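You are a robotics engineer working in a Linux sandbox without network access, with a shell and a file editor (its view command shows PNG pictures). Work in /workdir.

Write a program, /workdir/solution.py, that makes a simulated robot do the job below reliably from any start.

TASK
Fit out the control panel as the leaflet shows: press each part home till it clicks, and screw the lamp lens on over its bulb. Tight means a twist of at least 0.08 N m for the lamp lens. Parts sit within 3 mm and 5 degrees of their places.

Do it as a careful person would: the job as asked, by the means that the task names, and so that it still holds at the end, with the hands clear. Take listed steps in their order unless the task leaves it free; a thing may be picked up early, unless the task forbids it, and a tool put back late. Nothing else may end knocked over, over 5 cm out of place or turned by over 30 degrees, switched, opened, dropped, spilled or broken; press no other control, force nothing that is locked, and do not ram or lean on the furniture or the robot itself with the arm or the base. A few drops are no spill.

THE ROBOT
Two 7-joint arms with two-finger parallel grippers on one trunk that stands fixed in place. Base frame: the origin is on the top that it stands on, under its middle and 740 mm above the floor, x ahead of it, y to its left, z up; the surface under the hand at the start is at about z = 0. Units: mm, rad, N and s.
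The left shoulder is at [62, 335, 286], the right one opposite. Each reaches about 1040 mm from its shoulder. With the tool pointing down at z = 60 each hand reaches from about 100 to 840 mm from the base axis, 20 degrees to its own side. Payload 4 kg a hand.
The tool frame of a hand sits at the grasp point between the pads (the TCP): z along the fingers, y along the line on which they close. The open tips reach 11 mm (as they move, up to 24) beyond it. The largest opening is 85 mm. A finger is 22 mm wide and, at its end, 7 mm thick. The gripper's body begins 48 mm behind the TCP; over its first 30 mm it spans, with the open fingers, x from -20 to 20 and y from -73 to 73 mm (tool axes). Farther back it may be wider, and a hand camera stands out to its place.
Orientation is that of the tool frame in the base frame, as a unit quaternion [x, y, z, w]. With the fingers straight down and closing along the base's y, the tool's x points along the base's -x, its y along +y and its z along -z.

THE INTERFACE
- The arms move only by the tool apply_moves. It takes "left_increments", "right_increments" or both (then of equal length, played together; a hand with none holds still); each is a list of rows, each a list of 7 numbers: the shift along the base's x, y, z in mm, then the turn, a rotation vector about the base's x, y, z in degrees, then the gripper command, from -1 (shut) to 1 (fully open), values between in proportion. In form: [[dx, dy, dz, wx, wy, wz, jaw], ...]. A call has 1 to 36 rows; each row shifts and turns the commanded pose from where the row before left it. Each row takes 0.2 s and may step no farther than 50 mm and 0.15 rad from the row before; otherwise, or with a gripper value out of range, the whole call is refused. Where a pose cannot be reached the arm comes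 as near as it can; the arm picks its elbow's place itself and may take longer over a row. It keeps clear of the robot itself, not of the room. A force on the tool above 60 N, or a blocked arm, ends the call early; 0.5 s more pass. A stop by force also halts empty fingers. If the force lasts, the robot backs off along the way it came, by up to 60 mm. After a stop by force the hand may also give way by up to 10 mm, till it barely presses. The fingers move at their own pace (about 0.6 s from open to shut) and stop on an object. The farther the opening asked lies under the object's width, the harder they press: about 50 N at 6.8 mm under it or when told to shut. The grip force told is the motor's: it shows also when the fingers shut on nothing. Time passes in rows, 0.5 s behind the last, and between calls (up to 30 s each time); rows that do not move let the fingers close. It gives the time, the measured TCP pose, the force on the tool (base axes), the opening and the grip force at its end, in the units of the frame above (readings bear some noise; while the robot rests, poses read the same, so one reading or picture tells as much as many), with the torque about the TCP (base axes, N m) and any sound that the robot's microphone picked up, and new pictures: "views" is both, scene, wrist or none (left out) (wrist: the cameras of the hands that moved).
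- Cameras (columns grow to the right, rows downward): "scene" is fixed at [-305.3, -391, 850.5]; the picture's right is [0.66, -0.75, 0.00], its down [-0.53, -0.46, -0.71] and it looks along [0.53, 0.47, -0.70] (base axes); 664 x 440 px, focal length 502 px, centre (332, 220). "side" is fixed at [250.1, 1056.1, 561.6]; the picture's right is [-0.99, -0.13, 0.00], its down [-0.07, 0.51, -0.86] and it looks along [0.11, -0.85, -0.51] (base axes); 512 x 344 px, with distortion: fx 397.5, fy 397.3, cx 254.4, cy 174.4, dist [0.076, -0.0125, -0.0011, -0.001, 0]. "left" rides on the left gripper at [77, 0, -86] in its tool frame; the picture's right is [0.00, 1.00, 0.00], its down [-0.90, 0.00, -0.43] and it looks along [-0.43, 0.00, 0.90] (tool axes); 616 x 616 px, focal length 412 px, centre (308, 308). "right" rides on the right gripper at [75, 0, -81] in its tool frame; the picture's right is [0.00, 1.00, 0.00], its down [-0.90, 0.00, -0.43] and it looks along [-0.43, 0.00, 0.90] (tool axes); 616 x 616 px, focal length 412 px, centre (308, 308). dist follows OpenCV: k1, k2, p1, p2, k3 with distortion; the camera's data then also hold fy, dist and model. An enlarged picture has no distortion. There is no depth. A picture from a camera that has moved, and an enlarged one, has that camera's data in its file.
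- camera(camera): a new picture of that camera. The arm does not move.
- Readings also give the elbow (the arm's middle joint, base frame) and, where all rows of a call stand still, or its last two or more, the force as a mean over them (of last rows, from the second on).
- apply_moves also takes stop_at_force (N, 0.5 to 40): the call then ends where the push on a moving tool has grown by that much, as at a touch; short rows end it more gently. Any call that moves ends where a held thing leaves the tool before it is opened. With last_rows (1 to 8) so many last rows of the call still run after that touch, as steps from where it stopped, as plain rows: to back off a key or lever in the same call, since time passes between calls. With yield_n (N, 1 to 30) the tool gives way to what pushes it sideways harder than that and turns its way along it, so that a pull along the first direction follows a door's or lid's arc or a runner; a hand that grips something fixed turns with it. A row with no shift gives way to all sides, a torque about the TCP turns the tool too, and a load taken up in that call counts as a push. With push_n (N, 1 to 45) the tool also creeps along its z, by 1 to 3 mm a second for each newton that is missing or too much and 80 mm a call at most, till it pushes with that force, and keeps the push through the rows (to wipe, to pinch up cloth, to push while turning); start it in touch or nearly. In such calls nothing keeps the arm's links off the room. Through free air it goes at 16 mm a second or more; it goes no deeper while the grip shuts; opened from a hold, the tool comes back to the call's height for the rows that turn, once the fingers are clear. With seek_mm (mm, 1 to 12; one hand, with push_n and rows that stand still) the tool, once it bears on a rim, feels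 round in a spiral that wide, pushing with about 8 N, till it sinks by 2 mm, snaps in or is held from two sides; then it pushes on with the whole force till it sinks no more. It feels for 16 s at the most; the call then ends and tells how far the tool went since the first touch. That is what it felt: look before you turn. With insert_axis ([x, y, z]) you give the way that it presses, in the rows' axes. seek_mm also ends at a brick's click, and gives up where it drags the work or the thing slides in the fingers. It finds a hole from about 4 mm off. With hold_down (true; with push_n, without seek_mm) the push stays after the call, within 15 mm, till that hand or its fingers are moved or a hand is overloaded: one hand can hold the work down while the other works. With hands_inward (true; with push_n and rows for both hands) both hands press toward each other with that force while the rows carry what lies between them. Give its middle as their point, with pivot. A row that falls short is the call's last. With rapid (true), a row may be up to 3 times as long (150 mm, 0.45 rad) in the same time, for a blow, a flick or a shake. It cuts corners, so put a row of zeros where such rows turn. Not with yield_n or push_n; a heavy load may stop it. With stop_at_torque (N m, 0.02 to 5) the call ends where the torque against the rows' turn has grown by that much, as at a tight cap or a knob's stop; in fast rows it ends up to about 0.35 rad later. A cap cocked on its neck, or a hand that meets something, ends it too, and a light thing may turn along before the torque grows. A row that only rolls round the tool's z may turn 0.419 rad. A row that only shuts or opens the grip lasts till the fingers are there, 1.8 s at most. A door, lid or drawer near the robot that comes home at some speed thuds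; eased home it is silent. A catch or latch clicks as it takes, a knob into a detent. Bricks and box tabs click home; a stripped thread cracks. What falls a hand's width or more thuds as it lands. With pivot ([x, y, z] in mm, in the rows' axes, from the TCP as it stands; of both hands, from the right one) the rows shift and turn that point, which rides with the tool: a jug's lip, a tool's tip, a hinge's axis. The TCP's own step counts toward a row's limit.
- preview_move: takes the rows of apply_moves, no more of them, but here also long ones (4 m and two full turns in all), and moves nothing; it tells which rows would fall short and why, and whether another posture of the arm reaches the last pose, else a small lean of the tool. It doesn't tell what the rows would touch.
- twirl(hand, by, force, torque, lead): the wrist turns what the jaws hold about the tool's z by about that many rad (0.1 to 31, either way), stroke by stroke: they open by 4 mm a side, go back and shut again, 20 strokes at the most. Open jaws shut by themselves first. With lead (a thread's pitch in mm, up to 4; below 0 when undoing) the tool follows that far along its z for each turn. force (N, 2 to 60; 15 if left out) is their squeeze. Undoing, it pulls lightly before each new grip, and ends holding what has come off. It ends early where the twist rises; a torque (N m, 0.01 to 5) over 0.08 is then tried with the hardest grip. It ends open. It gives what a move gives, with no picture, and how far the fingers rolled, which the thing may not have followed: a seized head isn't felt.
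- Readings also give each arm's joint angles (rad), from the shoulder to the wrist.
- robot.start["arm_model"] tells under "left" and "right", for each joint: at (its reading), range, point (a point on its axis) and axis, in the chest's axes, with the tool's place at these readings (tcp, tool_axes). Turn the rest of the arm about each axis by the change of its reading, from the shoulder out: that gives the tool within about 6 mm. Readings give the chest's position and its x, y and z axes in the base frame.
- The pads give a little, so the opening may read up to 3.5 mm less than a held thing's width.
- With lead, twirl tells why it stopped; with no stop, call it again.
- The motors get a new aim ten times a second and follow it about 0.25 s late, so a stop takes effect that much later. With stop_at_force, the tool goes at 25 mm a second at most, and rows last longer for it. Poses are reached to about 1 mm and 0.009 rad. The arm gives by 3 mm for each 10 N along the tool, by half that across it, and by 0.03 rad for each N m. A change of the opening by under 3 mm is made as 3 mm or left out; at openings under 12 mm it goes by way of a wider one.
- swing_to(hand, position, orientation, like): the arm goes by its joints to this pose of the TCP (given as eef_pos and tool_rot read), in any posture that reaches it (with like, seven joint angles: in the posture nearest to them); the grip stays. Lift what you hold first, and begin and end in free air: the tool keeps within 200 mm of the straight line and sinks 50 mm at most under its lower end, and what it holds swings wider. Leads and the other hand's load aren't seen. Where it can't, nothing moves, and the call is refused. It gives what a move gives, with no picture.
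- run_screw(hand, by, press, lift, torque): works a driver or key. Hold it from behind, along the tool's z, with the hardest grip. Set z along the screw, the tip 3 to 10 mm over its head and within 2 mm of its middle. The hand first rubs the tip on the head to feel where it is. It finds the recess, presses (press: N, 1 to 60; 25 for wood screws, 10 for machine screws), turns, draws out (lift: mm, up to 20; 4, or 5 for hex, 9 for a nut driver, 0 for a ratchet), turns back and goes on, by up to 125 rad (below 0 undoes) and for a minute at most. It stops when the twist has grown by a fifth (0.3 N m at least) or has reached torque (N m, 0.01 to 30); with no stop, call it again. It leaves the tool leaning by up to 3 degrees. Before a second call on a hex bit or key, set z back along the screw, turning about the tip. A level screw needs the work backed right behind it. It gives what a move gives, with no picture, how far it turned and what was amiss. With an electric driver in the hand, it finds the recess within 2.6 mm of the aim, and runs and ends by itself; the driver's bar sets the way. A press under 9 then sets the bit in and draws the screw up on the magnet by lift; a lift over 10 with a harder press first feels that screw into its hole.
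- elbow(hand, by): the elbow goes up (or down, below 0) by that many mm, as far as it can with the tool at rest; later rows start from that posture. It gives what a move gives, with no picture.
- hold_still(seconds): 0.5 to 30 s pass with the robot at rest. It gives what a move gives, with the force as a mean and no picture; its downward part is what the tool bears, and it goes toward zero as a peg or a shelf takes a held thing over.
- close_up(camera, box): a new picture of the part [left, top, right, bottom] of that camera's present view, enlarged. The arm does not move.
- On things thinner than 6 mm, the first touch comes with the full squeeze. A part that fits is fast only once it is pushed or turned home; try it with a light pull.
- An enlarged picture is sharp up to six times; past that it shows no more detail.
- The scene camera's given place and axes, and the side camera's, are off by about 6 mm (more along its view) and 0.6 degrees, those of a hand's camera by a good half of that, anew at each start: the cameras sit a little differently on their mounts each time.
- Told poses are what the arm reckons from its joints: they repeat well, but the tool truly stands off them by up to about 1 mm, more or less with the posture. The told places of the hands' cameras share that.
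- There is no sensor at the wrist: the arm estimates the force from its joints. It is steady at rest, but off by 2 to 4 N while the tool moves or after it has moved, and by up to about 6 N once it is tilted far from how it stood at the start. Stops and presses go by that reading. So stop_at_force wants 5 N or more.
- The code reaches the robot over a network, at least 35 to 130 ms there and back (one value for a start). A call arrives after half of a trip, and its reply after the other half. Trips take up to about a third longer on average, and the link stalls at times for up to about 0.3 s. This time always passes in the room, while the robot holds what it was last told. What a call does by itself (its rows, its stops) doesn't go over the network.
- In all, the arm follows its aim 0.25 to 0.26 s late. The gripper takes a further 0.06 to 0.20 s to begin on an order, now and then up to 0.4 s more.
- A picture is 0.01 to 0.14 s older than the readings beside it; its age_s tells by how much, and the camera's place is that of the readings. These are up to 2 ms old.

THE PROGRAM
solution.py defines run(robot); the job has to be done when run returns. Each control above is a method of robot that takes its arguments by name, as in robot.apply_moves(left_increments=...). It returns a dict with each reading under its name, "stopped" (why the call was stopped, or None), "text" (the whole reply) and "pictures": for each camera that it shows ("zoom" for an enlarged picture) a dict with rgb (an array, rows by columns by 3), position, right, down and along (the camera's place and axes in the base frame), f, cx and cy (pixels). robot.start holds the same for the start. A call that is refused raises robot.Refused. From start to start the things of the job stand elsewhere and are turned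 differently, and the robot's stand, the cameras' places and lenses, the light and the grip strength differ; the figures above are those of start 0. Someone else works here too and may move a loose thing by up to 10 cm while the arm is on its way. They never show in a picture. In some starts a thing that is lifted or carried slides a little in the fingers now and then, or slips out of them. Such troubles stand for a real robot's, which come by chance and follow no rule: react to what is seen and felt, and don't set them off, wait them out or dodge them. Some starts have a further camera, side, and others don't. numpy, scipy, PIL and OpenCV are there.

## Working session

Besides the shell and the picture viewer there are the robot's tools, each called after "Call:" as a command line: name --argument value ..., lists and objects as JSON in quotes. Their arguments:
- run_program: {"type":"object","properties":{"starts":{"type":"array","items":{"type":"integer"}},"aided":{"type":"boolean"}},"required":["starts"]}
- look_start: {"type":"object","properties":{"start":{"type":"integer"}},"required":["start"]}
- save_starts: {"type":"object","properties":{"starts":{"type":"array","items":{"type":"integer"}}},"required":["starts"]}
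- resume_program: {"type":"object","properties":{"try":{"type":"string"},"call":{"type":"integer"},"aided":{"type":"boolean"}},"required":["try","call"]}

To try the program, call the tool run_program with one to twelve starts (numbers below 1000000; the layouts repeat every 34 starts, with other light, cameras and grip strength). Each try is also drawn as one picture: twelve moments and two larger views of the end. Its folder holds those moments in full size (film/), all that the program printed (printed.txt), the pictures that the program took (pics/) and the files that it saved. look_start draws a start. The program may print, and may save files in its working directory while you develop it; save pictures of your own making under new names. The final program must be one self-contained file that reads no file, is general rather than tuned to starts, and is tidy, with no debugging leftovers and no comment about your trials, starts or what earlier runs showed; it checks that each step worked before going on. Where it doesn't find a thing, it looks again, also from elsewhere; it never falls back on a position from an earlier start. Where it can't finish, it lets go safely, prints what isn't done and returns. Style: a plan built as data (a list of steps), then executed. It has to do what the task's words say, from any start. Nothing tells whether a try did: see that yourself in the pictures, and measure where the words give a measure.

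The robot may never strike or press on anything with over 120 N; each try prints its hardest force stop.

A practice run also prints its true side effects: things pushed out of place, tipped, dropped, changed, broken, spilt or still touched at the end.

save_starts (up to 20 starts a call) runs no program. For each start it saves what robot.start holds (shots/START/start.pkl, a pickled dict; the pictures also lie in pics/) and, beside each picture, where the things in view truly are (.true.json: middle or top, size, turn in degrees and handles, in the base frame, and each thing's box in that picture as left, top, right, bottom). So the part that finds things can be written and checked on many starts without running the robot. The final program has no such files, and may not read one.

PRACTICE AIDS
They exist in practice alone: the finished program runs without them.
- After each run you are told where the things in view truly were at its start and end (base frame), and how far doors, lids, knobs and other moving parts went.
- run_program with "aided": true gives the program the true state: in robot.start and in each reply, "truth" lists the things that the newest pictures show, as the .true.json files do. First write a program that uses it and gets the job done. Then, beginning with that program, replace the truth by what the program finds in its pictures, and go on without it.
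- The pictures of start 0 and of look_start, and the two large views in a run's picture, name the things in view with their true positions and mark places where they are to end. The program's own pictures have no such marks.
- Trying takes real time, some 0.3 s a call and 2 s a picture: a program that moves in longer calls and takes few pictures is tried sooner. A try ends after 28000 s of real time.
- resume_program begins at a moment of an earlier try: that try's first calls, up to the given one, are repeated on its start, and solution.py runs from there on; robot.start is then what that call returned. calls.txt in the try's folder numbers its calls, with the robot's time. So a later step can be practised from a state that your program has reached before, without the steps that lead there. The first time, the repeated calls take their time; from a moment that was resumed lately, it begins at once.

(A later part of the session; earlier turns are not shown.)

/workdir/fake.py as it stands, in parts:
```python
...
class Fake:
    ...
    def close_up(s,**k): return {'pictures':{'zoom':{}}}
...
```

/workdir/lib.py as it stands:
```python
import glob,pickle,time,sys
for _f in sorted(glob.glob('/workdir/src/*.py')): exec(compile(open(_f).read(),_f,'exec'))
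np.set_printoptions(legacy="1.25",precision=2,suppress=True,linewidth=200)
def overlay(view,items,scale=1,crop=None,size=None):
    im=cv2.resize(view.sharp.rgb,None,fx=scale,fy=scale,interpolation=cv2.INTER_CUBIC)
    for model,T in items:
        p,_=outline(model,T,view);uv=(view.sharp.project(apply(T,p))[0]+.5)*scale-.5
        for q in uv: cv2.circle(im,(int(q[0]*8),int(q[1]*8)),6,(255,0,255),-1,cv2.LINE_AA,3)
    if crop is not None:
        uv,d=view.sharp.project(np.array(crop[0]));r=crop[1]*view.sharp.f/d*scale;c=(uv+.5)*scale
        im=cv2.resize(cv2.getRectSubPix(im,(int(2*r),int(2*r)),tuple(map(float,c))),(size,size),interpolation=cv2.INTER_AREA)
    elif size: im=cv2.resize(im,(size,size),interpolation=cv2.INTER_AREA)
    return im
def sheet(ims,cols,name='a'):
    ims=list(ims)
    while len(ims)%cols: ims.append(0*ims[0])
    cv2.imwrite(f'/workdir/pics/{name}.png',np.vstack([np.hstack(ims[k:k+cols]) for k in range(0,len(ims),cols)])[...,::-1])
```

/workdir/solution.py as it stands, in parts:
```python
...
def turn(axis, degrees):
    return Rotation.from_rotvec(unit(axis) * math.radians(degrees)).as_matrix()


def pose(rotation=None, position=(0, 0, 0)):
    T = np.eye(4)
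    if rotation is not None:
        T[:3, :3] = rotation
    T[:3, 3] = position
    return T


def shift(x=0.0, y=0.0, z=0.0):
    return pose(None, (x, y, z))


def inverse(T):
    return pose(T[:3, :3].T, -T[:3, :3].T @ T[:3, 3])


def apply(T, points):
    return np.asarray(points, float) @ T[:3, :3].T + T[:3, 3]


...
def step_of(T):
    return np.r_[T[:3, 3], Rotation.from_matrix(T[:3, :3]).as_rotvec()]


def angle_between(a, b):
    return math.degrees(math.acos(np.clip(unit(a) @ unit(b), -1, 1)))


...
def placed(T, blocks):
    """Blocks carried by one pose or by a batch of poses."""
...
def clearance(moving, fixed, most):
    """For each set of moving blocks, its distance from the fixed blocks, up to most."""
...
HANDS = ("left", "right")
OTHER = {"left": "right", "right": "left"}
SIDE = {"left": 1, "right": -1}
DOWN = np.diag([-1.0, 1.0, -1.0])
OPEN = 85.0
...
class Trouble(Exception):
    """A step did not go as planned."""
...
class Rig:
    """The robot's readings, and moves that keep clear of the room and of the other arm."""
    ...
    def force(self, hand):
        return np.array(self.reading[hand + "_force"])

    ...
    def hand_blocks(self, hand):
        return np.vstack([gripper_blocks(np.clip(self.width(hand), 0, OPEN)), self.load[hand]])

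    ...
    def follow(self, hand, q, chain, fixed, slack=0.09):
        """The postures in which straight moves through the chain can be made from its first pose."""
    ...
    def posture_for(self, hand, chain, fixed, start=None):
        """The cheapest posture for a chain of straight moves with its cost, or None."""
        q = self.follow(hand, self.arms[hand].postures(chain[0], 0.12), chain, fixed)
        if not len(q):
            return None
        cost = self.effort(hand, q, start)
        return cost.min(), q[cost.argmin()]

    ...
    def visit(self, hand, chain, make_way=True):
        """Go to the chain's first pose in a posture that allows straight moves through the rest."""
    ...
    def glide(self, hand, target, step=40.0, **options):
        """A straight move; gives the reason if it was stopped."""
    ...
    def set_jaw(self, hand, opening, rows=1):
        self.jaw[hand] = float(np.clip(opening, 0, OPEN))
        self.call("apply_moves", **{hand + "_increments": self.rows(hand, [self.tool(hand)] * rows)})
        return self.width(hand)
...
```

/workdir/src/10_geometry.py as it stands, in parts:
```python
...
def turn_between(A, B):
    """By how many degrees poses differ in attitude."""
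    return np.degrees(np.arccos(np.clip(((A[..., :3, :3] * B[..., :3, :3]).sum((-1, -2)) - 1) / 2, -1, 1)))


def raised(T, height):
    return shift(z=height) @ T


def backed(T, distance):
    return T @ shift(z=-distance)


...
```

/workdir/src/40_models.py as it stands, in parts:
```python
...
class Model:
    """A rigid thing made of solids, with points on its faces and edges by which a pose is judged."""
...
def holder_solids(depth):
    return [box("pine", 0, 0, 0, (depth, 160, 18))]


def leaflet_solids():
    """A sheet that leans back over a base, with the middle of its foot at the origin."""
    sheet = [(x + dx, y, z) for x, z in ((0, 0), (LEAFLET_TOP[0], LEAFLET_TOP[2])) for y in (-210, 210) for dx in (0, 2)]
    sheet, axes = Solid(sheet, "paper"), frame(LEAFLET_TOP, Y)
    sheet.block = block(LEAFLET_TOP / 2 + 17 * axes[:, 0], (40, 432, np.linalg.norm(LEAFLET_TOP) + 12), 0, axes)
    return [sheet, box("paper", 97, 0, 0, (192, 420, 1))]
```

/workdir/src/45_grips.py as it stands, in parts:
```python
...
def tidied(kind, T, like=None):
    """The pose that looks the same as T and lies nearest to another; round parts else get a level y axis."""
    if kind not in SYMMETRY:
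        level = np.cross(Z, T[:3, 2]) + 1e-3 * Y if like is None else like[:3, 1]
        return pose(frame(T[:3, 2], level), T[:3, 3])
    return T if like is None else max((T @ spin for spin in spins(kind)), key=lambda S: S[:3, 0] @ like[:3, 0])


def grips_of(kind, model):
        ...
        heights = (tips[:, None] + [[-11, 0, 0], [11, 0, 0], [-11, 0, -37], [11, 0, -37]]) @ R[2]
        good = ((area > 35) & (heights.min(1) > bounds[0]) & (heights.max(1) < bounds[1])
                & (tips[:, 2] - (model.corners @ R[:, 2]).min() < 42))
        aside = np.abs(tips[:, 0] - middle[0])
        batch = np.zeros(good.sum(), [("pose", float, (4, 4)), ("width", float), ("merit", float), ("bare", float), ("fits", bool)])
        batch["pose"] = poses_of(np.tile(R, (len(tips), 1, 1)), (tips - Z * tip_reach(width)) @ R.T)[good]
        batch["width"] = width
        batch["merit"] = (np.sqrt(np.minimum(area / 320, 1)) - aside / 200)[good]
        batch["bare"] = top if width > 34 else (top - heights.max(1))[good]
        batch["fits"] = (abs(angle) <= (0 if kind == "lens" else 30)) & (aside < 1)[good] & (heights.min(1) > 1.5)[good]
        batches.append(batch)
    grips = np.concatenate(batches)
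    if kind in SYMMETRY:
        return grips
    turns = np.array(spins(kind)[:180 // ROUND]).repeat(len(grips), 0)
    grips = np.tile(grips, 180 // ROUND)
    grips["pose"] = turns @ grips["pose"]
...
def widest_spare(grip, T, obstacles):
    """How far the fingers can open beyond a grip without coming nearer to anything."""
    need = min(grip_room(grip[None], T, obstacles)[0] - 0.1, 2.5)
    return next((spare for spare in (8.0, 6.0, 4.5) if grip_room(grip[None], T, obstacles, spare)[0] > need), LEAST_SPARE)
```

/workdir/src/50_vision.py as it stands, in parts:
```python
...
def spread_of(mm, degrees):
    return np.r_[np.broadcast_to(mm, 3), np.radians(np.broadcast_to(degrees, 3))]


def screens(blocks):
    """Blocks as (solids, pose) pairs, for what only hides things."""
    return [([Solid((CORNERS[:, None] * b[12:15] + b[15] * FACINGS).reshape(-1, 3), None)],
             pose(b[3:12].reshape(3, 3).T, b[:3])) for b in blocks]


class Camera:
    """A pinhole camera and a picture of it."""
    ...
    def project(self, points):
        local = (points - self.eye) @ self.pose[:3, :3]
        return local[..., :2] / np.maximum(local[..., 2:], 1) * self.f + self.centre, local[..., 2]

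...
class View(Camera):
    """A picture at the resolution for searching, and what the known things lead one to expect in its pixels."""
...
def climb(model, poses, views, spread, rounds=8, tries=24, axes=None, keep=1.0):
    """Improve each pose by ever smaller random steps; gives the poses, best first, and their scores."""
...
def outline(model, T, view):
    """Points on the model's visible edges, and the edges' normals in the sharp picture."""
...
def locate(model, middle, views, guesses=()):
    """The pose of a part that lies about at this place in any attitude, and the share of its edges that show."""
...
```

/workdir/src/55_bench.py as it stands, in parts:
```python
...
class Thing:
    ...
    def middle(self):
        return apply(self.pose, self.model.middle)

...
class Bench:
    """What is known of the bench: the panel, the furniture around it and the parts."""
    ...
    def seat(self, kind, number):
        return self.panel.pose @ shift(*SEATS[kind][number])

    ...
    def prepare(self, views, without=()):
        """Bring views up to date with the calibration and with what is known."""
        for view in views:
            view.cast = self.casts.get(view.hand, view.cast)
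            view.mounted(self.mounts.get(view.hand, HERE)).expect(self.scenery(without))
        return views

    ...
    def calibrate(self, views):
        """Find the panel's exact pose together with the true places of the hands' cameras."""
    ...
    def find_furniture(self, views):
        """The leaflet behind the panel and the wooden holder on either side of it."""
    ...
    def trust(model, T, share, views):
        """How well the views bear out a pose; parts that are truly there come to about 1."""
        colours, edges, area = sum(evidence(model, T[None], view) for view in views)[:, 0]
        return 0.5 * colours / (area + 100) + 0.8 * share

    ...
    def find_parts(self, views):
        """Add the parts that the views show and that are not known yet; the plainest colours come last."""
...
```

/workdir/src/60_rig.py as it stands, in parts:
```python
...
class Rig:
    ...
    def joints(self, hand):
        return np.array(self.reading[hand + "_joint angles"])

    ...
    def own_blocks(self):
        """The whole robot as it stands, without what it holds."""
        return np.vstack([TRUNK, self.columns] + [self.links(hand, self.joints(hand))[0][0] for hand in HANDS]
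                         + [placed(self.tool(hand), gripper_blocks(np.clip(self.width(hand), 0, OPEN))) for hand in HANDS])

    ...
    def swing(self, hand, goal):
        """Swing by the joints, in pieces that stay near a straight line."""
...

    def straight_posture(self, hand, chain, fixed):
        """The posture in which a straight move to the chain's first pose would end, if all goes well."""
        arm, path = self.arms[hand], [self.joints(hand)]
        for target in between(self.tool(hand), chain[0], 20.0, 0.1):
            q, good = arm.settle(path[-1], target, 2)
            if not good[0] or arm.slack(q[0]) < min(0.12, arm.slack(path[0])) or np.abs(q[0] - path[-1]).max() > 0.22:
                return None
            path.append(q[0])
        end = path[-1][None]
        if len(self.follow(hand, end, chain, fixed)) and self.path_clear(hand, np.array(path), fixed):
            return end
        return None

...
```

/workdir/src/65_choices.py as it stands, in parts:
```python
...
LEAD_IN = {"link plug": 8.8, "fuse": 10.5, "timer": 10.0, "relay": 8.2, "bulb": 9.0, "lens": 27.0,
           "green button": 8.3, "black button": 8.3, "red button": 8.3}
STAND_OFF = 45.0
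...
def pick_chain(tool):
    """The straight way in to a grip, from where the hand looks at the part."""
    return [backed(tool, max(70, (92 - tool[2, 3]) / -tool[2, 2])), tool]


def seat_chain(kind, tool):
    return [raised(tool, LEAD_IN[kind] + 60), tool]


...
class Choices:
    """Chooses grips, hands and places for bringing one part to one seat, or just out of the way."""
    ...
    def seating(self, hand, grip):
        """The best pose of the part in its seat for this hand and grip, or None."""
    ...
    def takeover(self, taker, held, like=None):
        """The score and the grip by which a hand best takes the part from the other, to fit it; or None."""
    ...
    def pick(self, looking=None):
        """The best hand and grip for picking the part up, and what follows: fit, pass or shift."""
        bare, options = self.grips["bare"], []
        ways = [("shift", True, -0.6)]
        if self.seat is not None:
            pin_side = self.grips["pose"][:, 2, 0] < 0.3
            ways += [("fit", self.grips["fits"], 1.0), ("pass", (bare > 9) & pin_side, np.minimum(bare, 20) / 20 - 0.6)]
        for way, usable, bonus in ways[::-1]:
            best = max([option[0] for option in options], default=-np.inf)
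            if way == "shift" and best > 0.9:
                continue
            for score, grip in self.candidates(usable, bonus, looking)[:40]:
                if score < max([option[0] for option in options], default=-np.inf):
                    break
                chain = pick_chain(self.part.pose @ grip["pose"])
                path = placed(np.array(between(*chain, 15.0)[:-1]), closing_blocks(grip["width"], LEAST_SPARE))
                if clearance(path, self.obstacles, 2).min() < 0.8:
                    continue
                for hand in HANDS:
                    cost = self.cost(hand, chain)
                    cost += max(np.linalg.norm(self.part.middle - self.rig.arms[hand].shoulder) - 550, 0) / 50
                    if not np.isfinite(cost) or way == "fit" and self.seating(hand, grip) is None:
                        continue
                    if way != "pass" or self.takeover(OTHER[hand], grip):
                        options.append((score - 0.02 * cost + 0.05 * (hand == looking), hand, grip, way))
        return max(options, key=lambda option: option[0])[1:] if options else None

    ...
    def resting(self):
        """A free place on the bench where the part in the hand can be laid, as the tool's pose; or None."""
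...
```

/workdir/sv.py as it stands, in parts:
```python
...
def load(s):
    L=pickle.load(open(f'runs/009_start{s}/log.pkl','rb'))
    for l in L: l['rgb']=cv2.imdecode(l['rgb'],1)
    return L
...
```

```bash
cd /workdir && python3 - <<'E'
p='/workdir/src/45_grips.py';s=open(p).read()
s=s.replace('''top if width > 34 else (top - heights.max(1))[good]''','''top - heights.max(1)[good]''')
open(p,'w').write(s)
p='/workdir/src/65_choices.py';s=open(p).read()
s=s.replace('''            ways += [("fit", self.grips["fits"], 1.0), ("pass", (bare > 9) & pin_side, np.minimum(bare, 20) / 20 - 0.6)]
        for way, usable, bonus in ways[::-1]:
            best = max([option[0] for option in options], default=-np.inf)
            if way == "shift" and best > 0.9:
                continue
''','''            spared = np.where(wide, 0.7 + np.clip(bare, -5, 20) / 70, np.minimum(bare, 20) / 20)
            ways = [("fit", self.grips["fits"], 1.0), ("pass", ((bare > 9) | wide) & pin_side, spared - 0.6)] + ways
        for way, usable, bonus in ways:
''')
s=s.replace('''bare, options = self.grips["bare"], []''','''bare, wide, options = self.grips["bare"], self.grips["width"] > 34, []''')
s=s.replace('''                    if way != "pass" or self.takeover(OTHER[hand], grip):
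                        options.append((score - 0.02 * cost + 0.05 * (hand == looking), hand, grip, way))''','''                    if taking := (self.takeover(OTHER[hand], grip) if way == "pass" else [1.3]):
                        loss = 0.02 * cost + 0.05 * (hand != looking) + 0.6 * max(1.3 - taking[0], 0)
                        options.append((score - loss, hand, grip, way))''')
open(p,'w').write(s)
E
cat > src/70_eyes.py <<'E'
class Eyes:
    """Takes pictures with the hands' cameras and keeps the knowledge of the bench up to date."""

    def __init__(self, rig, bench):
        self.rig, self.bench, self.cameras = rig, bench, {}
        for hand in HANDS:
            view = View(rig.reading["pictures"][hand], hand, 1e3)
            self.cameras[hand] = Camera(inverse(rig.tool(hand)) @ view.told, view.f, view.centre, view.rgb)

    def look(self, hand, spot=None, radius=0.0):
        """A view of everything, or an enlarged one of what lies around a spot."""
        rig, camera = self.rig, self.cameras[hand]
        rig.call("hold_still", seconds=0.5)
        box, distance = np.r_[0, 0, camera.size], 480.0
        if spot is not None:
            pixel, distance = camera.project(apply(camera.pose @ inverse(rig.tool(hand) @ camera.pose @ self.bench.mounts[hand]), spot))
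            half = int(np.clip(radius * camera.f / distance, 52, camera.size.min() / 2))
            pixel = np.clip(pixel.round(), half, camera.size - half)
            box = np.r_[pixel - half, pixel + half]
        view = View(rig.robot.close_up(camera=hand, box=[int(side) for side in box])["pictures"]["zoom"], hand, distance)
        view.robot = screens(rig.own_blocks())
        return view

    def face(self, spot, distance, hands, yaws, tilt=0.0):
        """Bring one of these hands' cameras to where it sees the spot above the fingers; gives the hand or None."""
        options, fixed = [], self.rig.fixed()
        for hand, yaw in itertools.product(hands, yaws):
            R = turn(Z, yaw) @ DOWN @ turn(Y, -tilt)
            tool = pose(R, spot - R @ (self.cameras[hand].eye + distance * CLEAR_SIGHT))
            best = self.rig.posture_for(hand, [tool], fixed)
            if best and clearance(placed(tool, self.rig.hand_blocks(hand)), fixed, 30)[0] > 25:
                options.append((best[0] + max(-SIDE[hand] * tool[1, 3], 0) / 100, hand, tool))
        for _, hand, tool in sorted(options, key=lambda option: option[0])[:2]:
            try:
                self.rig.visit(hand, [tool])
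                return hand
            except Trouble:
                continue
        return None

    def find_panel(self):
        views = []
        for x, y, yaws in FIRST_LOOKS:
            for hand in HANDS:
                if self.face(np.array([x, SIDE[hand] * y, 0.0]), 480, [hand], [SIDE[hand] * yaw for yaw in yaws]):
                    views.append(self.look(hand))
            if views and self.bench.find_panel(views):
                return views
        raise Trouble("the panel is nowhere to be seen")

    def sweep(self, places, distance, yaws, tilt=0.0):
        """Views of these places on the bench."""
        views = []
        for place in places:
            if hand := self.face(place, distance, HANDS, yaws, tilt):
                views.append(self.look(hand))
        return views

    def survey(self):
        bench = self.bench
        views = self.find_panel()
        for hand in HANDS:
            s = SIDE[hand]
            for x, y, yaw in ((0, 0, s * 90), (-20, s * 70, 180), (0, -s * 20, -s * 90)):
                if self.face(apply(bench.panel.pose, (x, y, 20)), 300, [hand], (yaw, yaw - 25, yaw + 25)):
                    views.append(self.look(hand))
        bench.calibrate(views)
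        for s in (1, -1):
            places = apply(bench.panel.pose, [(150, s * 110, 0), (-190, s * 150, 0), (-190, s * 440, 0), (110, s * 420, 0)])
            views += self.sweep(places, 480, (180, 150, 210))
            views += self.sweep([apply(bench.panel.pose, (-20, s * 400, 0))], 480, (-s * 90, s * 90))
        bench.find_furniture(views)
        bench.find_parts(views)
        return views
E
sed -i '1i CLEAR_SIGHT = unit([-0.2, 0, 1])\nFIRST_LOOKS = ((310, 110, (90, 135)), (330, 300, (180, 135)), (200, 0, (180, 90)))\n\n' src/70_eyes.py
cat > src/80_work.py <<'E'
class Work:
    """Picks parts up, passes them from hand to hand and fits them."""

    def __init__(self, robot):
        self.bench = Bench()
        self.rig = Rig(robot, self.bench.room)
        self.eyes = Eyes(self.rig, self.bench)

    def hold(self, part, hand, grip):
        """Note that a hand holds the part at its present pose."""
        part.hand, part.grip = hand, grip.copy()
        part.grip["pose"] = inverse(part.pose) @ self.rig.tool(hand)
        self.rig.load[hand] = placed(inverse(part.grip["pose"]), part.model.blocks)

    def carried(self, part):
        """Bring the pose of a part in a hand up to date, and check that it is still there."""
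        if abs(self.rig.width(part.hand) - part.grip["width"]) > 6:
            raise Trouble(f"the {part.kind} has left the {part.hand} hand")
        part.pose = self.rig.tool(part.hand) @ inverse(part.grip["pose"])

    def let_go(self, hand, opening, way):
        self.rig.set_jaw(hand, opening)
        self.rig.load[hand] = self.rig.load[hand][:0]
        self.rig.glide(hand, way)

    def inspect(self, part, views):
        """Measure a part in close views; gives how well they bear it out."""
        self.bench.prepare(views, [part])
        T, share = locate(part.model, part.middle, views, [part.pose])
        part.pose = tidied(part.kind, T, part.pose if part.hand else None)
        return self.bench.trust(part.model, T, share, views)

    def pick_up(self, part, seat):
        """Look at a part from close by and take it; gives what is to follow."""
        rig, views, hand = self.rig, [], None
        for _ in range(4):
            choices = Choices(rig, self.bench, part, seat)
            choice = choices.pick(hand)
            if not choice:
                raise Trouble(f"the fingers find no room at the {part.kind}")
            looked, (hand, grip, way) = hand, choice
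            chain = pick_chain(part.pose @ grip["pose"])
            spare = widest_spare(grip, part.pose, choices.obstacles)
            near = hand == looked and turn_between(chain[0], rig.tool(hand)) < 25
            rig.visit(hand, chain)
            if near:
                break
            views.append(self.eyes.look(hand, part.middle, part.model.radius + 30))
            if self.inspect(part, views) < 0.6:
                raise Trouble(f"the {part.kind} isn't where it was")
        rig.set_jaw(hand, grip["width"] + 2 * spare)
        rig.glide(hand, backed(chain[1], 25))
        stopped = rig.glide(hand, chain[1], 5, stop_at_force=10)
        rig.set_jaw(hand, 0)
        self.hold(part, hand, grip)
        self.carried(part)
        rig.glide(hand, chain[0])
        self.carried(part)
        return way

    def pass_over(self, part, seat):
        """The other hand takes the part by its top."""
        rig, giver, taker = self.rig, part.hand, OTHER[part.hand]
        like = None
        for _ in range(3):
            choices = Choices(rig, self.bench, part, seat)
            taking = choices.takeover(taker, part.grip, like)
            if not taking:
                raise Trouble(f"the {taker} hand finds no hold on the {part.kind}")
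            grip = taking[1]
            if like is not None and turn_between(grip["pose"], like) < 25:
                break
            meeting = choices.meeting(giver, grip)
            if meeting is None:
                raise Trouble("the hands find no place to meet")
            rig.visit(giver, [meeting, backed(meeting, 70)])
            self.carried(part)
            rig.visit(taker, [backed(part.pose @ grip["pose"], STAND_OFF + 15), part.pose @ grip["pose"]], make_way=False)
            rig.set_jaw(taker, OPEN)
            views = [self.eyes.look(hand, part.middle, part.model.radius + 15) for hand in (giver, taker)]
            for view in views:
                view.open_light = False
            self.carried(part)
            if self.inspect(part, views) < 0.5:
                raise Trouble(f"the {part.kind} can't be made out in the hand")
            self.hold(part, giver, part.grip)
            like = inverse(part.pose) @ rig.tool(taker)
        tool, width = part.pose @ grip["pose"], part.grip["width"]
        rig.jaw[taker] = grip["width"] + 9
        rig.glide(taker, backed(tool, 30))
        stopped = rig.glide(taker, tool, 5, stop_at_force=10)
        rig.set_jaw(taker, 0)
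        self.hold(part, taker, grip)
        self.carried(part)
        self.let_go(giver, width + 9, backed(rig.tool(giver), 70))
        self.carried(part)

    def put_down(self, part):
        rig, hand = self.rig, part.hand
        tool = Choices(rig, self.bench, part).resting()
        if tool is None:
            raise Trouble(f"there is no room to lay the {part.kind} down")
        chain = pick_chain(tool)
        rig.visit(hand, chain)
        rig.glide(hand, raised(tool, 12))
        rig.glide(hand, raised(tool, -1), 3, stop_at_force=6)
        self.carried(part)
        part.hand = None
        self.let_go(hand, part.grip["width"] + 14, chain[0])

    def aim(self, part, seat):
        """Measure the part in the hand and its seat in one view; gives the tool's pose with the part home."""
        rig, bench, hand = self.rig, self.bench, part.hand
        self.carried(part)
        view = self.eyes.look(hand, (part.middle + seat[:3, 3]) / 2, 62)
        view.open_light = False
        bench.prepare([view], [part])
        axes = pose(rig.tool(hand)[:3, :3], part.middle)
        poses, _ = climb(part.model, [part.pose] * 6, [view], spread_of((3, 0.6, 3), (1, 5, 1)), 8, 24, axes[:3, :3], 0.8)
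        T, share = fit(part.model, poses[0], [view], (1.5, 1, 0.6), spread_of((2, 0.7, 2), (0.7, 4, 0.7)), axes)
        part.pose = tidied(part.kind, T, part.pose)
        self.hold(part, hand, part.grip)
        bench.prepare([view])
        panel, seen = fit(bench.panel_model, bench.panel.pose, [view], (2.5, 1.5, 1, 0.6), spread_of(1.0, 0.2), seat)
        home = tidied(part.kind, panel @ inverse(bench.panel.pose) @ seat, part.pose)
        return home @ part.grip["pose"]

    def insert(self, part, seat):
        rig, hand, lead = self.rig, part.hand, LEAD_IN[part.kind]
        home = Choices(rig, self.bench, part, seat).seating(hand, part.grip)
        if home is None:
            raise Trouble(f"the {hand} hand can't bring the {part.kind} to its seat")
        tool = home @ part.grip["pose"]
        rig.visit(hand, seat_chain(part.kind, tool))
        rig.glide(hand, raised(tool, lead + 12))
        tool = self.aim(part, home)
        rig.glide(hand, raised(tool, lead + 2))
        rig.glide(hand, raised(tool, -1), 2, stop_at_force=8)
        if part.kind == "lens":
            rig.call("twirl", hand=hand, by=20, force=15, torque=0.13, lead=2)
        else:
            rig.glide(hand, rig.tool(hand) @ shift(z=0), push_n=40, seek_mm=3, insert_axis=[0, 0, -1])
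        self.carried(part) if part.kind != "lens" else None
        part.hand = None
        self.let_go(hand, part.grip["width"] + 10, raised(tool, lead + 60))
        part.pose = home
E
cat > tail.py <<'E'


# ---- dev tail ----
import pickle, time, traceback, os
np.set_printoptions(legacy="1.25", precision=2, suppress=True, linewidth=220)
LOGF = open('log.txt', 'w', buffering=1)
T0 = time.process_time()
def log(*a): print(*a, file=LOGF)
_call = Rig.call
NCALL = [0]
def call(self, control, **k):
    r = _call(self, control, **k); NCALL[0] += 1
    if control != 'hold_still':
        h = k.get('hand') or ('left' if 'left_increments' in k else 'right')
        rows = np.array(k.get(h + '_increments', np.zeros((0, 7))))
        extra = {a: b for a, b in k.items() if 'increments' not in a and a not in ('hand', 'like', 'position', 'orientation')}
        want = ''
        if len(rows): want = f'd{rows[:, :3].sum(0).round(1)} n{len(rows)} jaw{(rows[-1, 6] + 1) * 42.6:.0f}'
        log(f"  [{NCALL[0]} {r['clock']:.0f}s] {control} {h} {want} {extra or ''} -> {self.tool(h)[:3, 3].round(1)} F{self.force(h).round(0)} w{self.width(h):.1f}/{r[h + '_finger_force']:.0f} {r['stopped'] or ''} {[(a, r[a]) for a in r if a not in self.robot.start and a != 'truth'] or ''}")
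        if extra and set(extra) - {'stop_at_force'} or 'sound' in r['text']: log('     TEXT', ' | '.join(l for l in r['text'].split('\n') if not l.startswith(('left_', 'right_', 'chest', 'clock'))))
    return r
Rig.call = call
NV = [0]
_look = Eyes.look
def look(self, hand, spot=None, radius=0.0):
    v = _look(self, hand, spot, radius); NCALL[0] += 1; NV[0] += 1; v.number = NV[0]
    c = v.sharp
    pickle.dump(dict(rgb=cv2.imencode('.png', c.rgb)[1], told=v.told, f=c.f, centre=c.centre, hand=hand, distance=v.f / v.scale, robot=self.rig.own_blocks(), tools={h: self.rig.tool(h) for h in HANDS}, state=state_of(self.bench), spot=spot), open(f'v{NV[0]:03d}.pkl', 'wb'))
    log(f'  view {NV[0]} {hand} {None if spot is None else spot.round()}')
    return v
Eyes.look = look
def state_of(b):
    return dict(panel=b.panel and b.panel.pose, mounts=b.mounts, casts=b.casts, furniture=[(f.kind, f.pose) for f in b.furniture], parts=[(p.kind, p.pose, p.seat, p.hand, p.grip) for p in b.parts])
def overlay(view, items):
    im = view.sharp.rgb.copy()
    for model, T in items:
        p, _ = outline(model, T, view); uv = view.sharp.project(apply(T, p))[0]
        for q in uv: cv2.circle(im, (int(q[0] * 8), int(q[1] * 8)), 7, (255, 0, 255), -1, cv2.LINE_AA, 3)
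    return im
_inspect = Work.inspect
def inspect(self, part, views, *a, **k):
    old = part.pose; t = _inspect(self, part, views, *a, **k)
    log(f'  inspect {part.kind} views {[v.number for v in views]} trust {t:.2f} middle {part.middle.round(1)} moved {(part.middle - apply(old, part.model.middle)).round(1)} axis {angle_between(old[:3, 2], part.pose[:3, 2]):.1f} turned {turn_between(old, tidied(part.kind, part.pose, old)):.1f} up {part.pose[2, :3]}')
    for v in views: cv2.imwrite(f'o{v.number:03d}.jpg', overlay(v, [(part.model, part.pose)])[..., ::-1])
    return t
Work.inspect = inspect
_fit = fit
def fit(model, start, views, *a, **k):
    T, share = _fit(model, start, views, *a, **k)
    if AIMING:
        c = AIMING[0][:3, 3] if model.radius > 60 else apply(start, model.middle)
        d = T @ inverse(start)
        log(f'   fit r{model.radius:.0f} share {share:.2f} d {apply(d, c) - c} rot {np.degrees(step_of(d)[3:])}')
        AIMING.append((model, T)); cv2.imwrite(f'o{views[0].number:03d}.jpg', overlay(views[0], AIMING[1:])[..., ::-1])
    return T, share
AIMING = []
_aim = Work.aim
def aim(self, part, seat):
    AIMING[:] = [seat]; g = part.grip['pose'].copy(); t = self.rig.tool(part.hand)
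    try: r = _aim(self, part, seat)
    finally: AIMING.clear()
    log(f'  aim {part.kind}: in hand {apply(inverse(part.grip["pose"]), part.model.middle)} was {apply(inverse(g), part.model.middle)} target {r[:3, 3]} turn {np.degrees(step_of(r @ inverse(t))[3:])}')
    return r
Work.aim = aim
E
cat > exp1.py <<'E'
def run(robot):
    w = Work(robot); b = w.bench
    w.eyes.survey()
    log(b.panel.pose[:3, 3], [(p.kind, p.middle.round(), round(p.trust, 2)) for p in b.parts])
    for kind in SEATS:
        for n in range(len(SEATS[kind])):
            try:
                part = next(p for p in b.parts if p.kind == kind and p.seat is None)
                part.seat = n; seat = b.seat(kind, n); log('=====', kind, n, time.process_time())
                while (way := w.pick_up(part, seat)) == 'shift': w.put_down(part)
                log('way', way, part.hand, part.grip['width'], part.grip['merit'])
                if way == 'pass': w.pass_over(part, seat)
                w.insert(part, seat)
            except Exception as e:
                log(traceback.format_exc()); print(kind, n, repr(e))
                if any(p.hand for p in b.parts): return
E
cat > mk.sh <<'E'
#!/bin/bash
# mk.sh [extra files]: build solution.py
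cd /workdir; python3 - "$@" <<'P'
import glob,sys
open('solution.py','w').write('\n\n'.join(open(f).read().strip('\n')+'\n' for f in sorted(glob.glob('src/*.py'))+sys.argv[1:]))
P
python3 -m py_compile solution.py; wc -l solution.py
E
chmod +x mk.sh; ./mk.sh tail.py exp1.py
```

```text
1901 solution.py
```

Call:
run_program --starts '[0]' --aided true

```text
start 0: the program ran to its end; ended at 161 s after 73 calls; force stops 0; side effects: cp link1 is still touched; picture: runs/010_start0/film.png
truly, at the start (base frame, mm): porcelain fuse middle [413.0, 554.0, 12.0], turned 123.0 degrees; porcelain fuse middle [343.0, 365.0, 12.0], turned -103.0 degrees; porcelain fuse middle [103.0, 153.0, 12.0], turned -21.0 degrees; link plug middle [453.0, 594.0, 7.0], turned 174.0 degrees; link plug middle [216.0, 383.0, 7.0], turned -153.0 degrees; blue relay middle [169.0, 120.0, 11.0], turned -109.0 degrees; blue relay middle [163.0, -100.0, 11.0], turned 33.0 degrees; blue relay middle [140.0, 7.0, 11.0], turned -145.0 degrees; brake timer middle [461.0, 53.0, 29.0], turned -4.0 degrees; pilot bulb middle [317.0, -9.0, 7.0], turned -18.0 degrees; lamp lens middle [494.0, 404.0, 15.0], turned -157.0 degrees; green button head middle [209.0, -39.0, 8.0], turned 46.0 degrees; black button head middle [111.0, -223.0, 8.0], turned -9.0 degrees; red button head middle [301.0, -313.0, 12.0], turned -109.0 degrees; fuse holder middle [285.0, 490.0, 9.0], turned -90.0 degrees; leaflet middle [581.0, 143.0, 133.0], turned -90.0 degrees
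truly, at the end (base frame, mm): porcelain fuse middle [413.0, 554.0, 12.0], turned 123.0 degrees; porcelain fuse middle [343.0, 365.0, 12.0], turned -103.0 degrees; porcelain fuse middle [103.0, 153.0, 12.0], turned -21.0 degrees; link plug middle [506.0, 323.0, 233.0], turned 100.0 degrees; link plug middle [216.0, 383.0, 7.0], turned -153.0 degrees; blue relay middle [169.0, 120.0, 11.0], turned -109.0 degrees; blue relay middle [163.0, -100.0, 11.0], turned 33.0 degrees; blue relay middle [140.0, 7.0, 11.0], turned -145.0 degrees; brake timer middle [461.0, 53.0, 29.0], turned -4.0 degrees; pilot bulb middle [317.0, -9.0, 7.0], turned -18.0 degrees; lamp lens middle [494.0, 404.0, 15.0], turned -157.0 degrees; green button head middle [209.0, -39.0, 8.0], turned 46.0 degrees; black button head middle [111.0, -223.0, 8.0], turned -9.0 degrees; red button head middle [301.0, -313.0, 12.0], turned -109.0 degrees; leaflet middle [581.0, 143.0, 133.0], turned -90.0 degrees; fuse holder middle [285.0, 490.0, 9.0], turned -90.0 degrees
link plug 0 Trouble('swing_to was refused: it found no way there; nothing moved')
```

```bash
cd /workdir && ls runs/010_start0 | head -50; sed -n 1,200p runs/010_start0/log.txt | cut -c1-260 | tail -70
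```

```text
calls.txt
film
film.png
log.txt
o019.jpg
pics
printed.txt
solution.py
v001.pkl
v002.pkl
v003.pkl
v004.pkl
v005.pkl
v006.pkl
v007.pkl
v008.pkl
v009.pkl
v010.pkl
v011.pkl
v012.pkl
v013.pkl
v014.pkl
v015.pkl
v016.pkl
v017.pkl
v018.pkl
v019.pkl
  view 2 right None
  [10 27s] apply_moves left d[ -11.5   96.1 -156.3] n5 jaw85  -> [311.8 195.4 228.8] F[ 0. -0.  2.] w85.1/0  [("left joints allow a turn about the tool's z of", [2.443, -3.665])]
  view 3 left None
  [13 31s] apply_moves left d[-29.   62.   -0.3] n6 jaw85  -> [283.1 256.5 229. ] F[-1.  0.  1.] w85.1/0  [("left joints allow a turn about the tool's z of", [2.967, -3.142])]
  view 4 left None
  [16 35s] apply_moves left d[  27.  -114.1   -0.2] n13 jaw85  -> [310.8 141.9 228.9] F[-1.  2. -0.] w85.1/0  [("left joints allow a turn about the tool's z of", [4.887, -1.222])]
  view 5 left None
  [19 40s] apply_moves left d[ 19.3 417.8 111. ] n16 jaw85  -> [328.9 560.5 339.2] F[ 1. -1.  1.] w85.1/0  [("left joints allow a turn about the tool's z of", [5.411, -0.698])]
  [20 43s] apply_moves right d[   7.7  253.9 -155.8] n8 jaw85  -> [319.3 161.5 232. ] F[-0. -1.  0.] w85.1/0  [("right joints allow a turn about the tool's z of", [4.014, -3.142])]
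  view 6 right None
  [23 47s] apply_moves right d[-34.9 -61.1   0.1] n9 jaw85  -> [283.6 101.  232.3] F[ 0. -0. -2.] w85.1/0  [("right joints allow a turn about the tool's z of", [3.316, -4.538])]
  view 7 right None
  [26 52s] apply_moves right d[ 26.7 111.4  -0.1] n13 jaw85  -> [311.9 213.  231.8] F[-1. -1. -1.] w85.1/0  [("right joints allow a turn about the tool's z of", [1.222, -5.585])]
  view 8 right None
  [29 61s] apply_moves left d[ 156.  -261.1   46.2] n21 jaw85  -> [484.8 299.5 385.9] F[-1.  1.  1.] w85.1/0  [("left joints allow a turn about the tool's z of", [3.84, -2.618])]
  view 9 left None
  [32 65s] swing_to left   -> [296.7 426.6 642. ] F[-0.  1.  1.] w85.1/0  
  [33 68s] swing_to left   -> [146.  321.2 384.7] F[0. 0. 3.] w85.1/0  
  view 10 left None
  [36 72s] swing_to left   -> [144.  628.7 384.5] F[0. 1. 1.] w85.1/0  
  view 11 left None
  [39 76s] apply_moves left d[300.2 -19.5   0.4] n8 jaw85  -> [445.2 609.1 384.6] F[-1.  1.  1.] w85.1/0  [("left joints allow a turn about the tool's z of", [2.793, -3.84])]
  view 12 left None
  [42 80s] apply_moves left d[-145.6  -12.9   -0. ] n9 jaw85  -> [298.7 596.2 385.5] F[0. 0. 1.] w85.1/0  [("left joints allow a turn about the tool's z of", [3.665, -0.873])]
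  view 13 left None
  [45 84s] swing_to left   -> [543.8 459.7 600.8] F[-1.  2.  0.] w85.1/0  
  [46 87s] swing_to left   -> [484.8  78.5 385.4] F[0. 2. 1.] w85.1/0  
  view 14 left None
  [49 94s] swing_to right   -> [166.8  33.3 294.6] F[ 1.  1. -0.] w85.1/0  
  [50 98s] swing_to right   -> [ 329.9 -560.5  339.4] F[1. 2. 0.] w85.1/0  
  [51 102s] apply_moves left d[-338.5  -57.7   -0.3] n9 jaw85  -> [147.2  21.  385.2] F[0. 1. 0.] w85.1/0  [("left joints allow a turn about the tool's z of", [3.84, -2.269])]
  view 15 left None
  [54 106s] apply_moves right d[-179.3  297.8   49.5] n13 jaw85  -> [ 150.1 -261.9  389. ] F[ 1. -0. -0.] w85.1/0  [("right joints allow a turn about the tool's z of", [4.189, -2.618])]
  view 16 right None
  [57 111s] apply_moves right d[297.   10.9   0.2] n8 jaw85  -> [ 447.4 -250.2  389.6] F[-1.  0. -1.] w85.1/0  [("right joints allow a turn about the tool's z of", [2.967, -3.665])]
  view 17 right None
  [60 117s] apply_moves right d[-144.9   48.5   -0.4] n17 jaw85  -> [ 302.4 -201.6  389.5] F[ 1. -1. -0.] w85.1/0  [("right joints allow a turn about the tool's z of", [4.014, -3.142])]
  view 18 right None
[320.84 179.01  -0.06] [('red button', array([ 302., -313.,   14.]), 1.55), ('green button', array([209., -40.,   7.]), 1.4), ('lens', array([496., 403.,  15.]), 1.4), ('link plug', array([455., 596.,   7.]), 1.36), ('link plug', array([215., 385.,   6.]), 1.3
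===== link plug 0 36.148679305
  [63 147s] apply_moves left d[ 310.1  581.3 -288.9] n18 jaw85  -> [456.7 602.3  97.7] F[-2. -0.  1.] w85.1/0  [("left joints allow a turn about the tool's z of", [1.571, -6.283])]
  view 19 left [455. 596.   7.]
  inspect link plug views [19] trust 1.44 middle [454.3 597.4   6.7] moved [-0.5  0.9  0.1] axis 3.1 turned 3.3 up [ 1.   -0.   -0.04]
  [66 149s] apply_moves left d[-2.1 -3.8 -2.7] n1 jaw85  -> [455.3 598.1  96. ] F[-0.  0.  2.] w85.1/0  [("left joints allow a turn about the tool's z of", [1.745, -6.283])]
  [67 150s] apply_moves left d[0. 0. 0.] n1 jaw54  -> [454.7 598.4  95.7] F[0. 1. 1.] w54.4/0  [('left_mean force', [0.15, 1.09, 0.75]), ('right_mean force', [1.04, -0.69, 0.01]), ("left joints allow a turn about the tool's z of", [1.745, -6.283])]
  [68 152s] apply_moves left d[ -0.4  -1.5 -45.6] n2 jaw54  -> [454.  597.3  50. ] F[-1. -0.  1.] w54.4/0  [("left joints allow a turn about the tool's z of", [1.745, -6.283])]
  [69 153s] apply_moves left d[  0.2  -1.3 -24.8] n5 jaw54 {'stop_at_force': 10} -> [454.2 595.5  24.6] F[-0.  0.  2.] w54.4/0  [("left joints allow a turn about the tool's z of", [1.745, -6.283])]
  [70 155s] apply_moves left d[0. 0. 0.] n1 jaw0  -> [454.  595.5  24.6] F[-0.  0.  2.] w38.0/50  [('left_mean force', [-0.3, 0.28, 1.73]), ('right_mean force', [1.02, -0.64, -0.03]), ("left joints allow a turn about the tool's z of", [1.745, -6.283])]
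  [71 157s] apply_moves left d[ 0.6  3.  70.5] n2 jaw0  -> [454.5 598.5  94. ] F[-1.  1.  2.] w38.0/50  [("left joints allow a turn about the tool's z of", [1.745, -6.283])]
way pass left 38.0 0.641920240520265
  [72 161s] swing_to left   -> [498.3 321.9 249.3] F[0. 2. 1.] w38.0/49  
Traceback (most recent call last):
  File "solution.py", line 1897, in run
    if way == 'pass': w.pass_over(part, seat)
                      ~~~~~~~~~~~^^^^^^^^^^^^
  File "solution.py", line 1749, in pass_over
    rig.visit(giver, [meeting, backed(meeting, 70)])
    ~~~~~~~~~^^^^^^^^^^^^^^^^^^^^^^^^^^^^^^^^^^^^^^^
  File "solution.py", line 1369, in visit
    self.swing(hand, stop)
    ~~~~~~~~~~^^^^^^^^^^^^
  File "solution.py", line 1339, in swing
    reading = self.call("swing_to", hand=hand, position=places[-1].tolist(), like=goal.tolist(),
  File "solution.py", line 1831, in call
    r = _call(self, control, **k); NCALL[0] += 1
  File "solution.py", line 1207, in call
    raise Trouble(f"{control} was refused: {refusal}") from None
<run_path>.Trouble: swing_to was refused: it found no way there; nothing moved
```

```bash
cd /workdir && python3 - <<'E'
p='/workdir/tail.py';s=open(p).read()
s=s.replace('''    r = _call(self, control, **k); NCALL[0] += 1
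''','''    try: r = _call(self, control, **k)
    except Trouble as e:
        NCALL[0] += 1; log('  REFUSED', control, {a: np.array(b) for a, b in k.items() if 'increments' not in a}, [self.joints(h) for h in HANDS], e); raise
    NCALL[0] += 1
    if WORK: pickle.dump((state_of(WORK[0].bench), self.jaw, self.load), open(f'ck/{NCALL[0]}.pkl', 'wb'))
''')
s=s.replace('''{[(a, r[a]) for a in r if a not in self.robot.start and a != 'truth'] or ''}''','''{[(a, r[a]) for a in r if a not in self.robot.start and a != 'truth' and 'allow a turn' not in a and 'mean force' not in a] or ''}''')
s+='''
WORK = []
os.makedirs('ck', exist_ok=True)
def begin(robot, src=None, call=None):
    """Fresh Work, or one restored from an earlier run's checkpoint."""
    if src:
        now = robot.start; robot.start = pickle.load(open(f'/workdir/runs/{src}/start.pkl', 'rb'))
    pickle.dump(dict(robot.start), open('start.pkl', 'wb'))
    w = Work(robot); b = w.bench; WORK.append(w)
    if src:
        st, w.rig.jaw, w.rig.load = pickle.load(open(f'/workdir/runs/{src}/ck/{call}.pkl', 'rb')); w.rig.reading = now; NCALL[0] = call
        b.panel = Thing('panel', b.panel_model, st['panel']); b.mounts = st['mounts']; b.casts = st['casts']
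        b.furniture = [Thing(k, Model(so, 500), t) for (k, t), so in zip(st['furniture'], (leaflet_solids(), holder_solids(140), holder_solids(124)))]
        for k, T, seat, hand, grip in st['parts']:
            p = Thing(k, b.models[k], T); p.seat, p.hand, p.grip = seat, hand, grip; b.parts.append(p)
    return w
'''
open(p,'w').write(s)
p='/workdir/exp1.py';s=open(p).read()
s=s.replace('w = Work(robot)','w = begin(robot)');open(p,'w').write(s)
E
cat > devlib.py <<'E'
exec(open('/workdir/lib.py').read())
def restore_state(B,st):
    B.panel=Thing('panel',B.panel_model,st['panel']) if st['panel'] is not None else None;B.mounts=dict(st['mounts']);B.casts=dict(st['casts']);B.parts=[]
    B.furniture=[Thing(k,Model(so,500),t) for (k,t),so in zip(st['furniture'],(leaflet_solids(),holder_solids(140),holder_solids(124)))]
    for k,T,seat,hand,grip in st['parts']:
        p=Thing(k,B.models[k],T);p.seat,p.hand,p.grip=seat,hand,grip;B.parts.append(p)
def load_view(run,n):
    d=pickle.load(open(f'/workdir/runs/{run}/v{n:03d}.pkl','rb'));T=d['told']
    v=View(dict(rgb=cv2.imdecode(d['rgb'],1),right=T[:3,0],down=T[:3,1],along=T[:3,2],position=T[:3,3],f=d['f'],cx=d['centre'][0]+.5,cy=d['centre'][1]+.5),d['hand'],d['distance'])
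    v.robot=screens(d['robot']);v.d=d;v.number=n;return v
E
tail -5 runs/010_start0/calls.txt; ls runs/010_start0/pics | head -5; ls runs/010_start0/film
```

```text
68 151.5 s apply_moves
69 153.2 s apply_moves
70 154.9 s apply_moves
71 156.6 s apply_moves
72 160.8 s swing_to
000_left.json
000_left.png
000_right.json
000_right.png
000_scene.json
00_0s.png
01_15s.png
02_24s.png
03_36s.png
04_48s.png
05_68s.png
06_74s.png
07_87s.png
08_102s.png
09_117s.png
10_147s.png
11_161s.png
```

View /workdir/runs/010_start0/film.png

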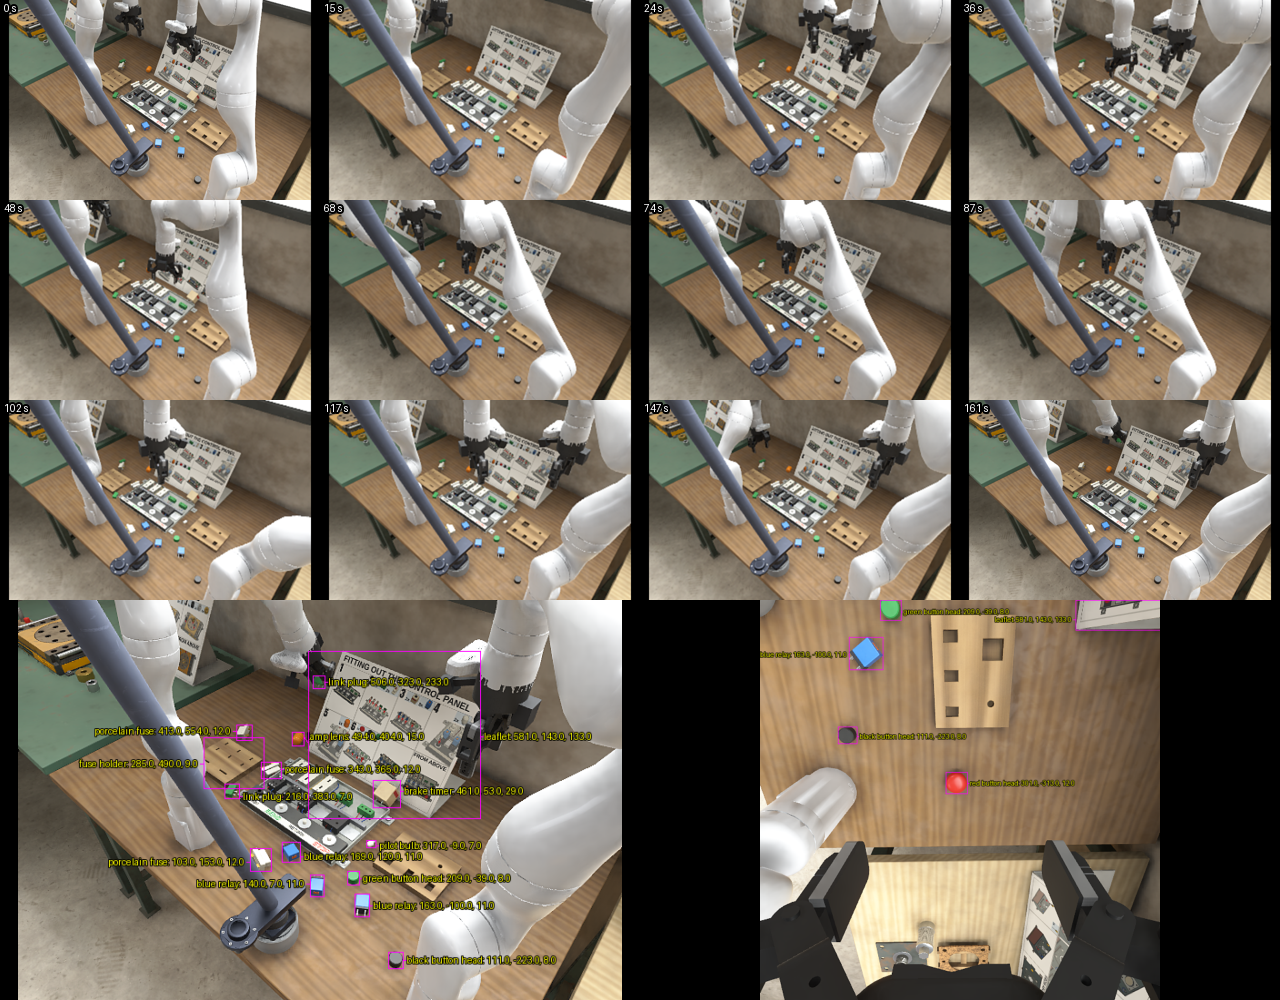

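```bash
cd /workdir && python3 - <<'E'
p='/workdir/src/60_rig.py';s=open(p).read()
old=s[s.index('        reading = self.call("swing_to"'):s.index('    def straight_posture')]
new='''        try:
            stopped = self.call("swing_to", hand=hand, position=places[-1].tolist(), like=goal.tolist(),
                                orientation=Rotation.from_matrix(tool[-1, :3, :3]).as_quat().tolist())["stopped"]
        except Trouble:
            if np.abs(goal - start).max() > 0.5:
                self.swing(hand, (start + goal) / 2)
                return self.swing(hand, goal)
            stopped = self.glide(hand, tool[-1])
        if stopped:
            raise Trouble(f"the {hand} arm was stopped: {stopped}")
        return None

'''
s=s.replace(old,new);open(p,'w').write(s)
p='/workdir/tail.py';s=open(p).read()
s=s.replace("NCALL[0] += 1; log('  REFUSED'","log('  REFUSED'");open(p,'w').write(s)
E
./mk.sh tail.py exp1.py
```

```text
1927 solution.py
```

Call:
run_program --starts '[0]' --aided true

```text
start 0: the program ran to its end; ended at 593 s after 289 calls; force stops 0; side effects: cp relay3 is still touched; picture: runs/011_start0/film.png
truly, at the start (base frame, mm): porcelain fuse middle [413.0, 554.0, 12.0], turned 123.0 degrees; porcelain fuse middle [343.0, 365.0, 12.0], turned -103.0 degrees; porcelain fuse middle [103.0, 153.0, 12.0], turned -21.0 degrees; link plug middle [453.0, 594.0, 7.0], turned 174.0 degrees; link plug middle [216.0, 383.0, 7.0], turned -153.0 degrees; blue relay middle [169.0, 120.0, 11.0], turned -109.0 degrees; blue relay middle [163.0, -100.0, 11.0], turned 33.0 degrees; blue relay middle [140.0, 7.0, 11.0], turned -145.0 degrees; brake timer middle [461.0, 53.0, 29.0], turned -4.0 degrees; pilot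 bulb middle [317.0, -9.0, 7.0], turned -18.0 degrees; lamp lens middle [494.0, 404.0, 15.0], turned -157.0 degrees; green button head middle [209.0, -39.0, 8.0], turned 46.0 degrees; black button head middle [111.0, -223.0, 8.0], turned -9.0 degrees; red button head middle [301.0, -313.0, 12.0], turned -109.0 degrees; fuse holder middle [285.0, 490.0, 9.0], turned -90.0 degrees; leaflet middle [581.0, 143.0, 133.0], turned -90.0 degrees
truly, at the end (base frame, mm): porcelain fuse middle [388.0, 305.0, 35.0], turned -90.0 degrees; porcelain fuse middle [388.0, 253.0, 35.0], turned 90.0 degrees; porcelain fuse middle [388.0, 201.0, 35.0], turned -90.0 degrees; link plug middle [388.0, 133.0, 31.0], turned 90.0 degrees; link plug middle [388.0, 61.0, 33.0], turned -90.0 degrees; blue relay middle [169.0, 120.0, 11.0], turned -109.0 degrees; blue relay middle [163.0, -100.0, 11.0], turned 33.0 degrees; blue relay middle [401.0, -58.0, 109.0], turned -90.0 degrees; brake timer middle [310.0, 96.0, 52.0], turned -90.0 degrees; pilot bulb middle [317.0, -9.0, 7.0], turned -18.0 degrees; lamp lens middle [494.0, 404.0, 15.0], turned -157.0 degrees; green button head middle [209.0, -39.0, 8.0], turned 46.0 degrees; black button head middle [111.0, -223.0, 8.0], turned -9.0 degrees; red button head middle [301.0, -313.0, 12.0], turned -109.0 degrees; relay holder middle [330.0, -130.0, 9.0], turned -90.0 degrees; leaflet middle [581.0, 143.0, 133.0], turned -90.0 degrees
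relay 0 Trouble("the relay can't be made out in the hand")
```

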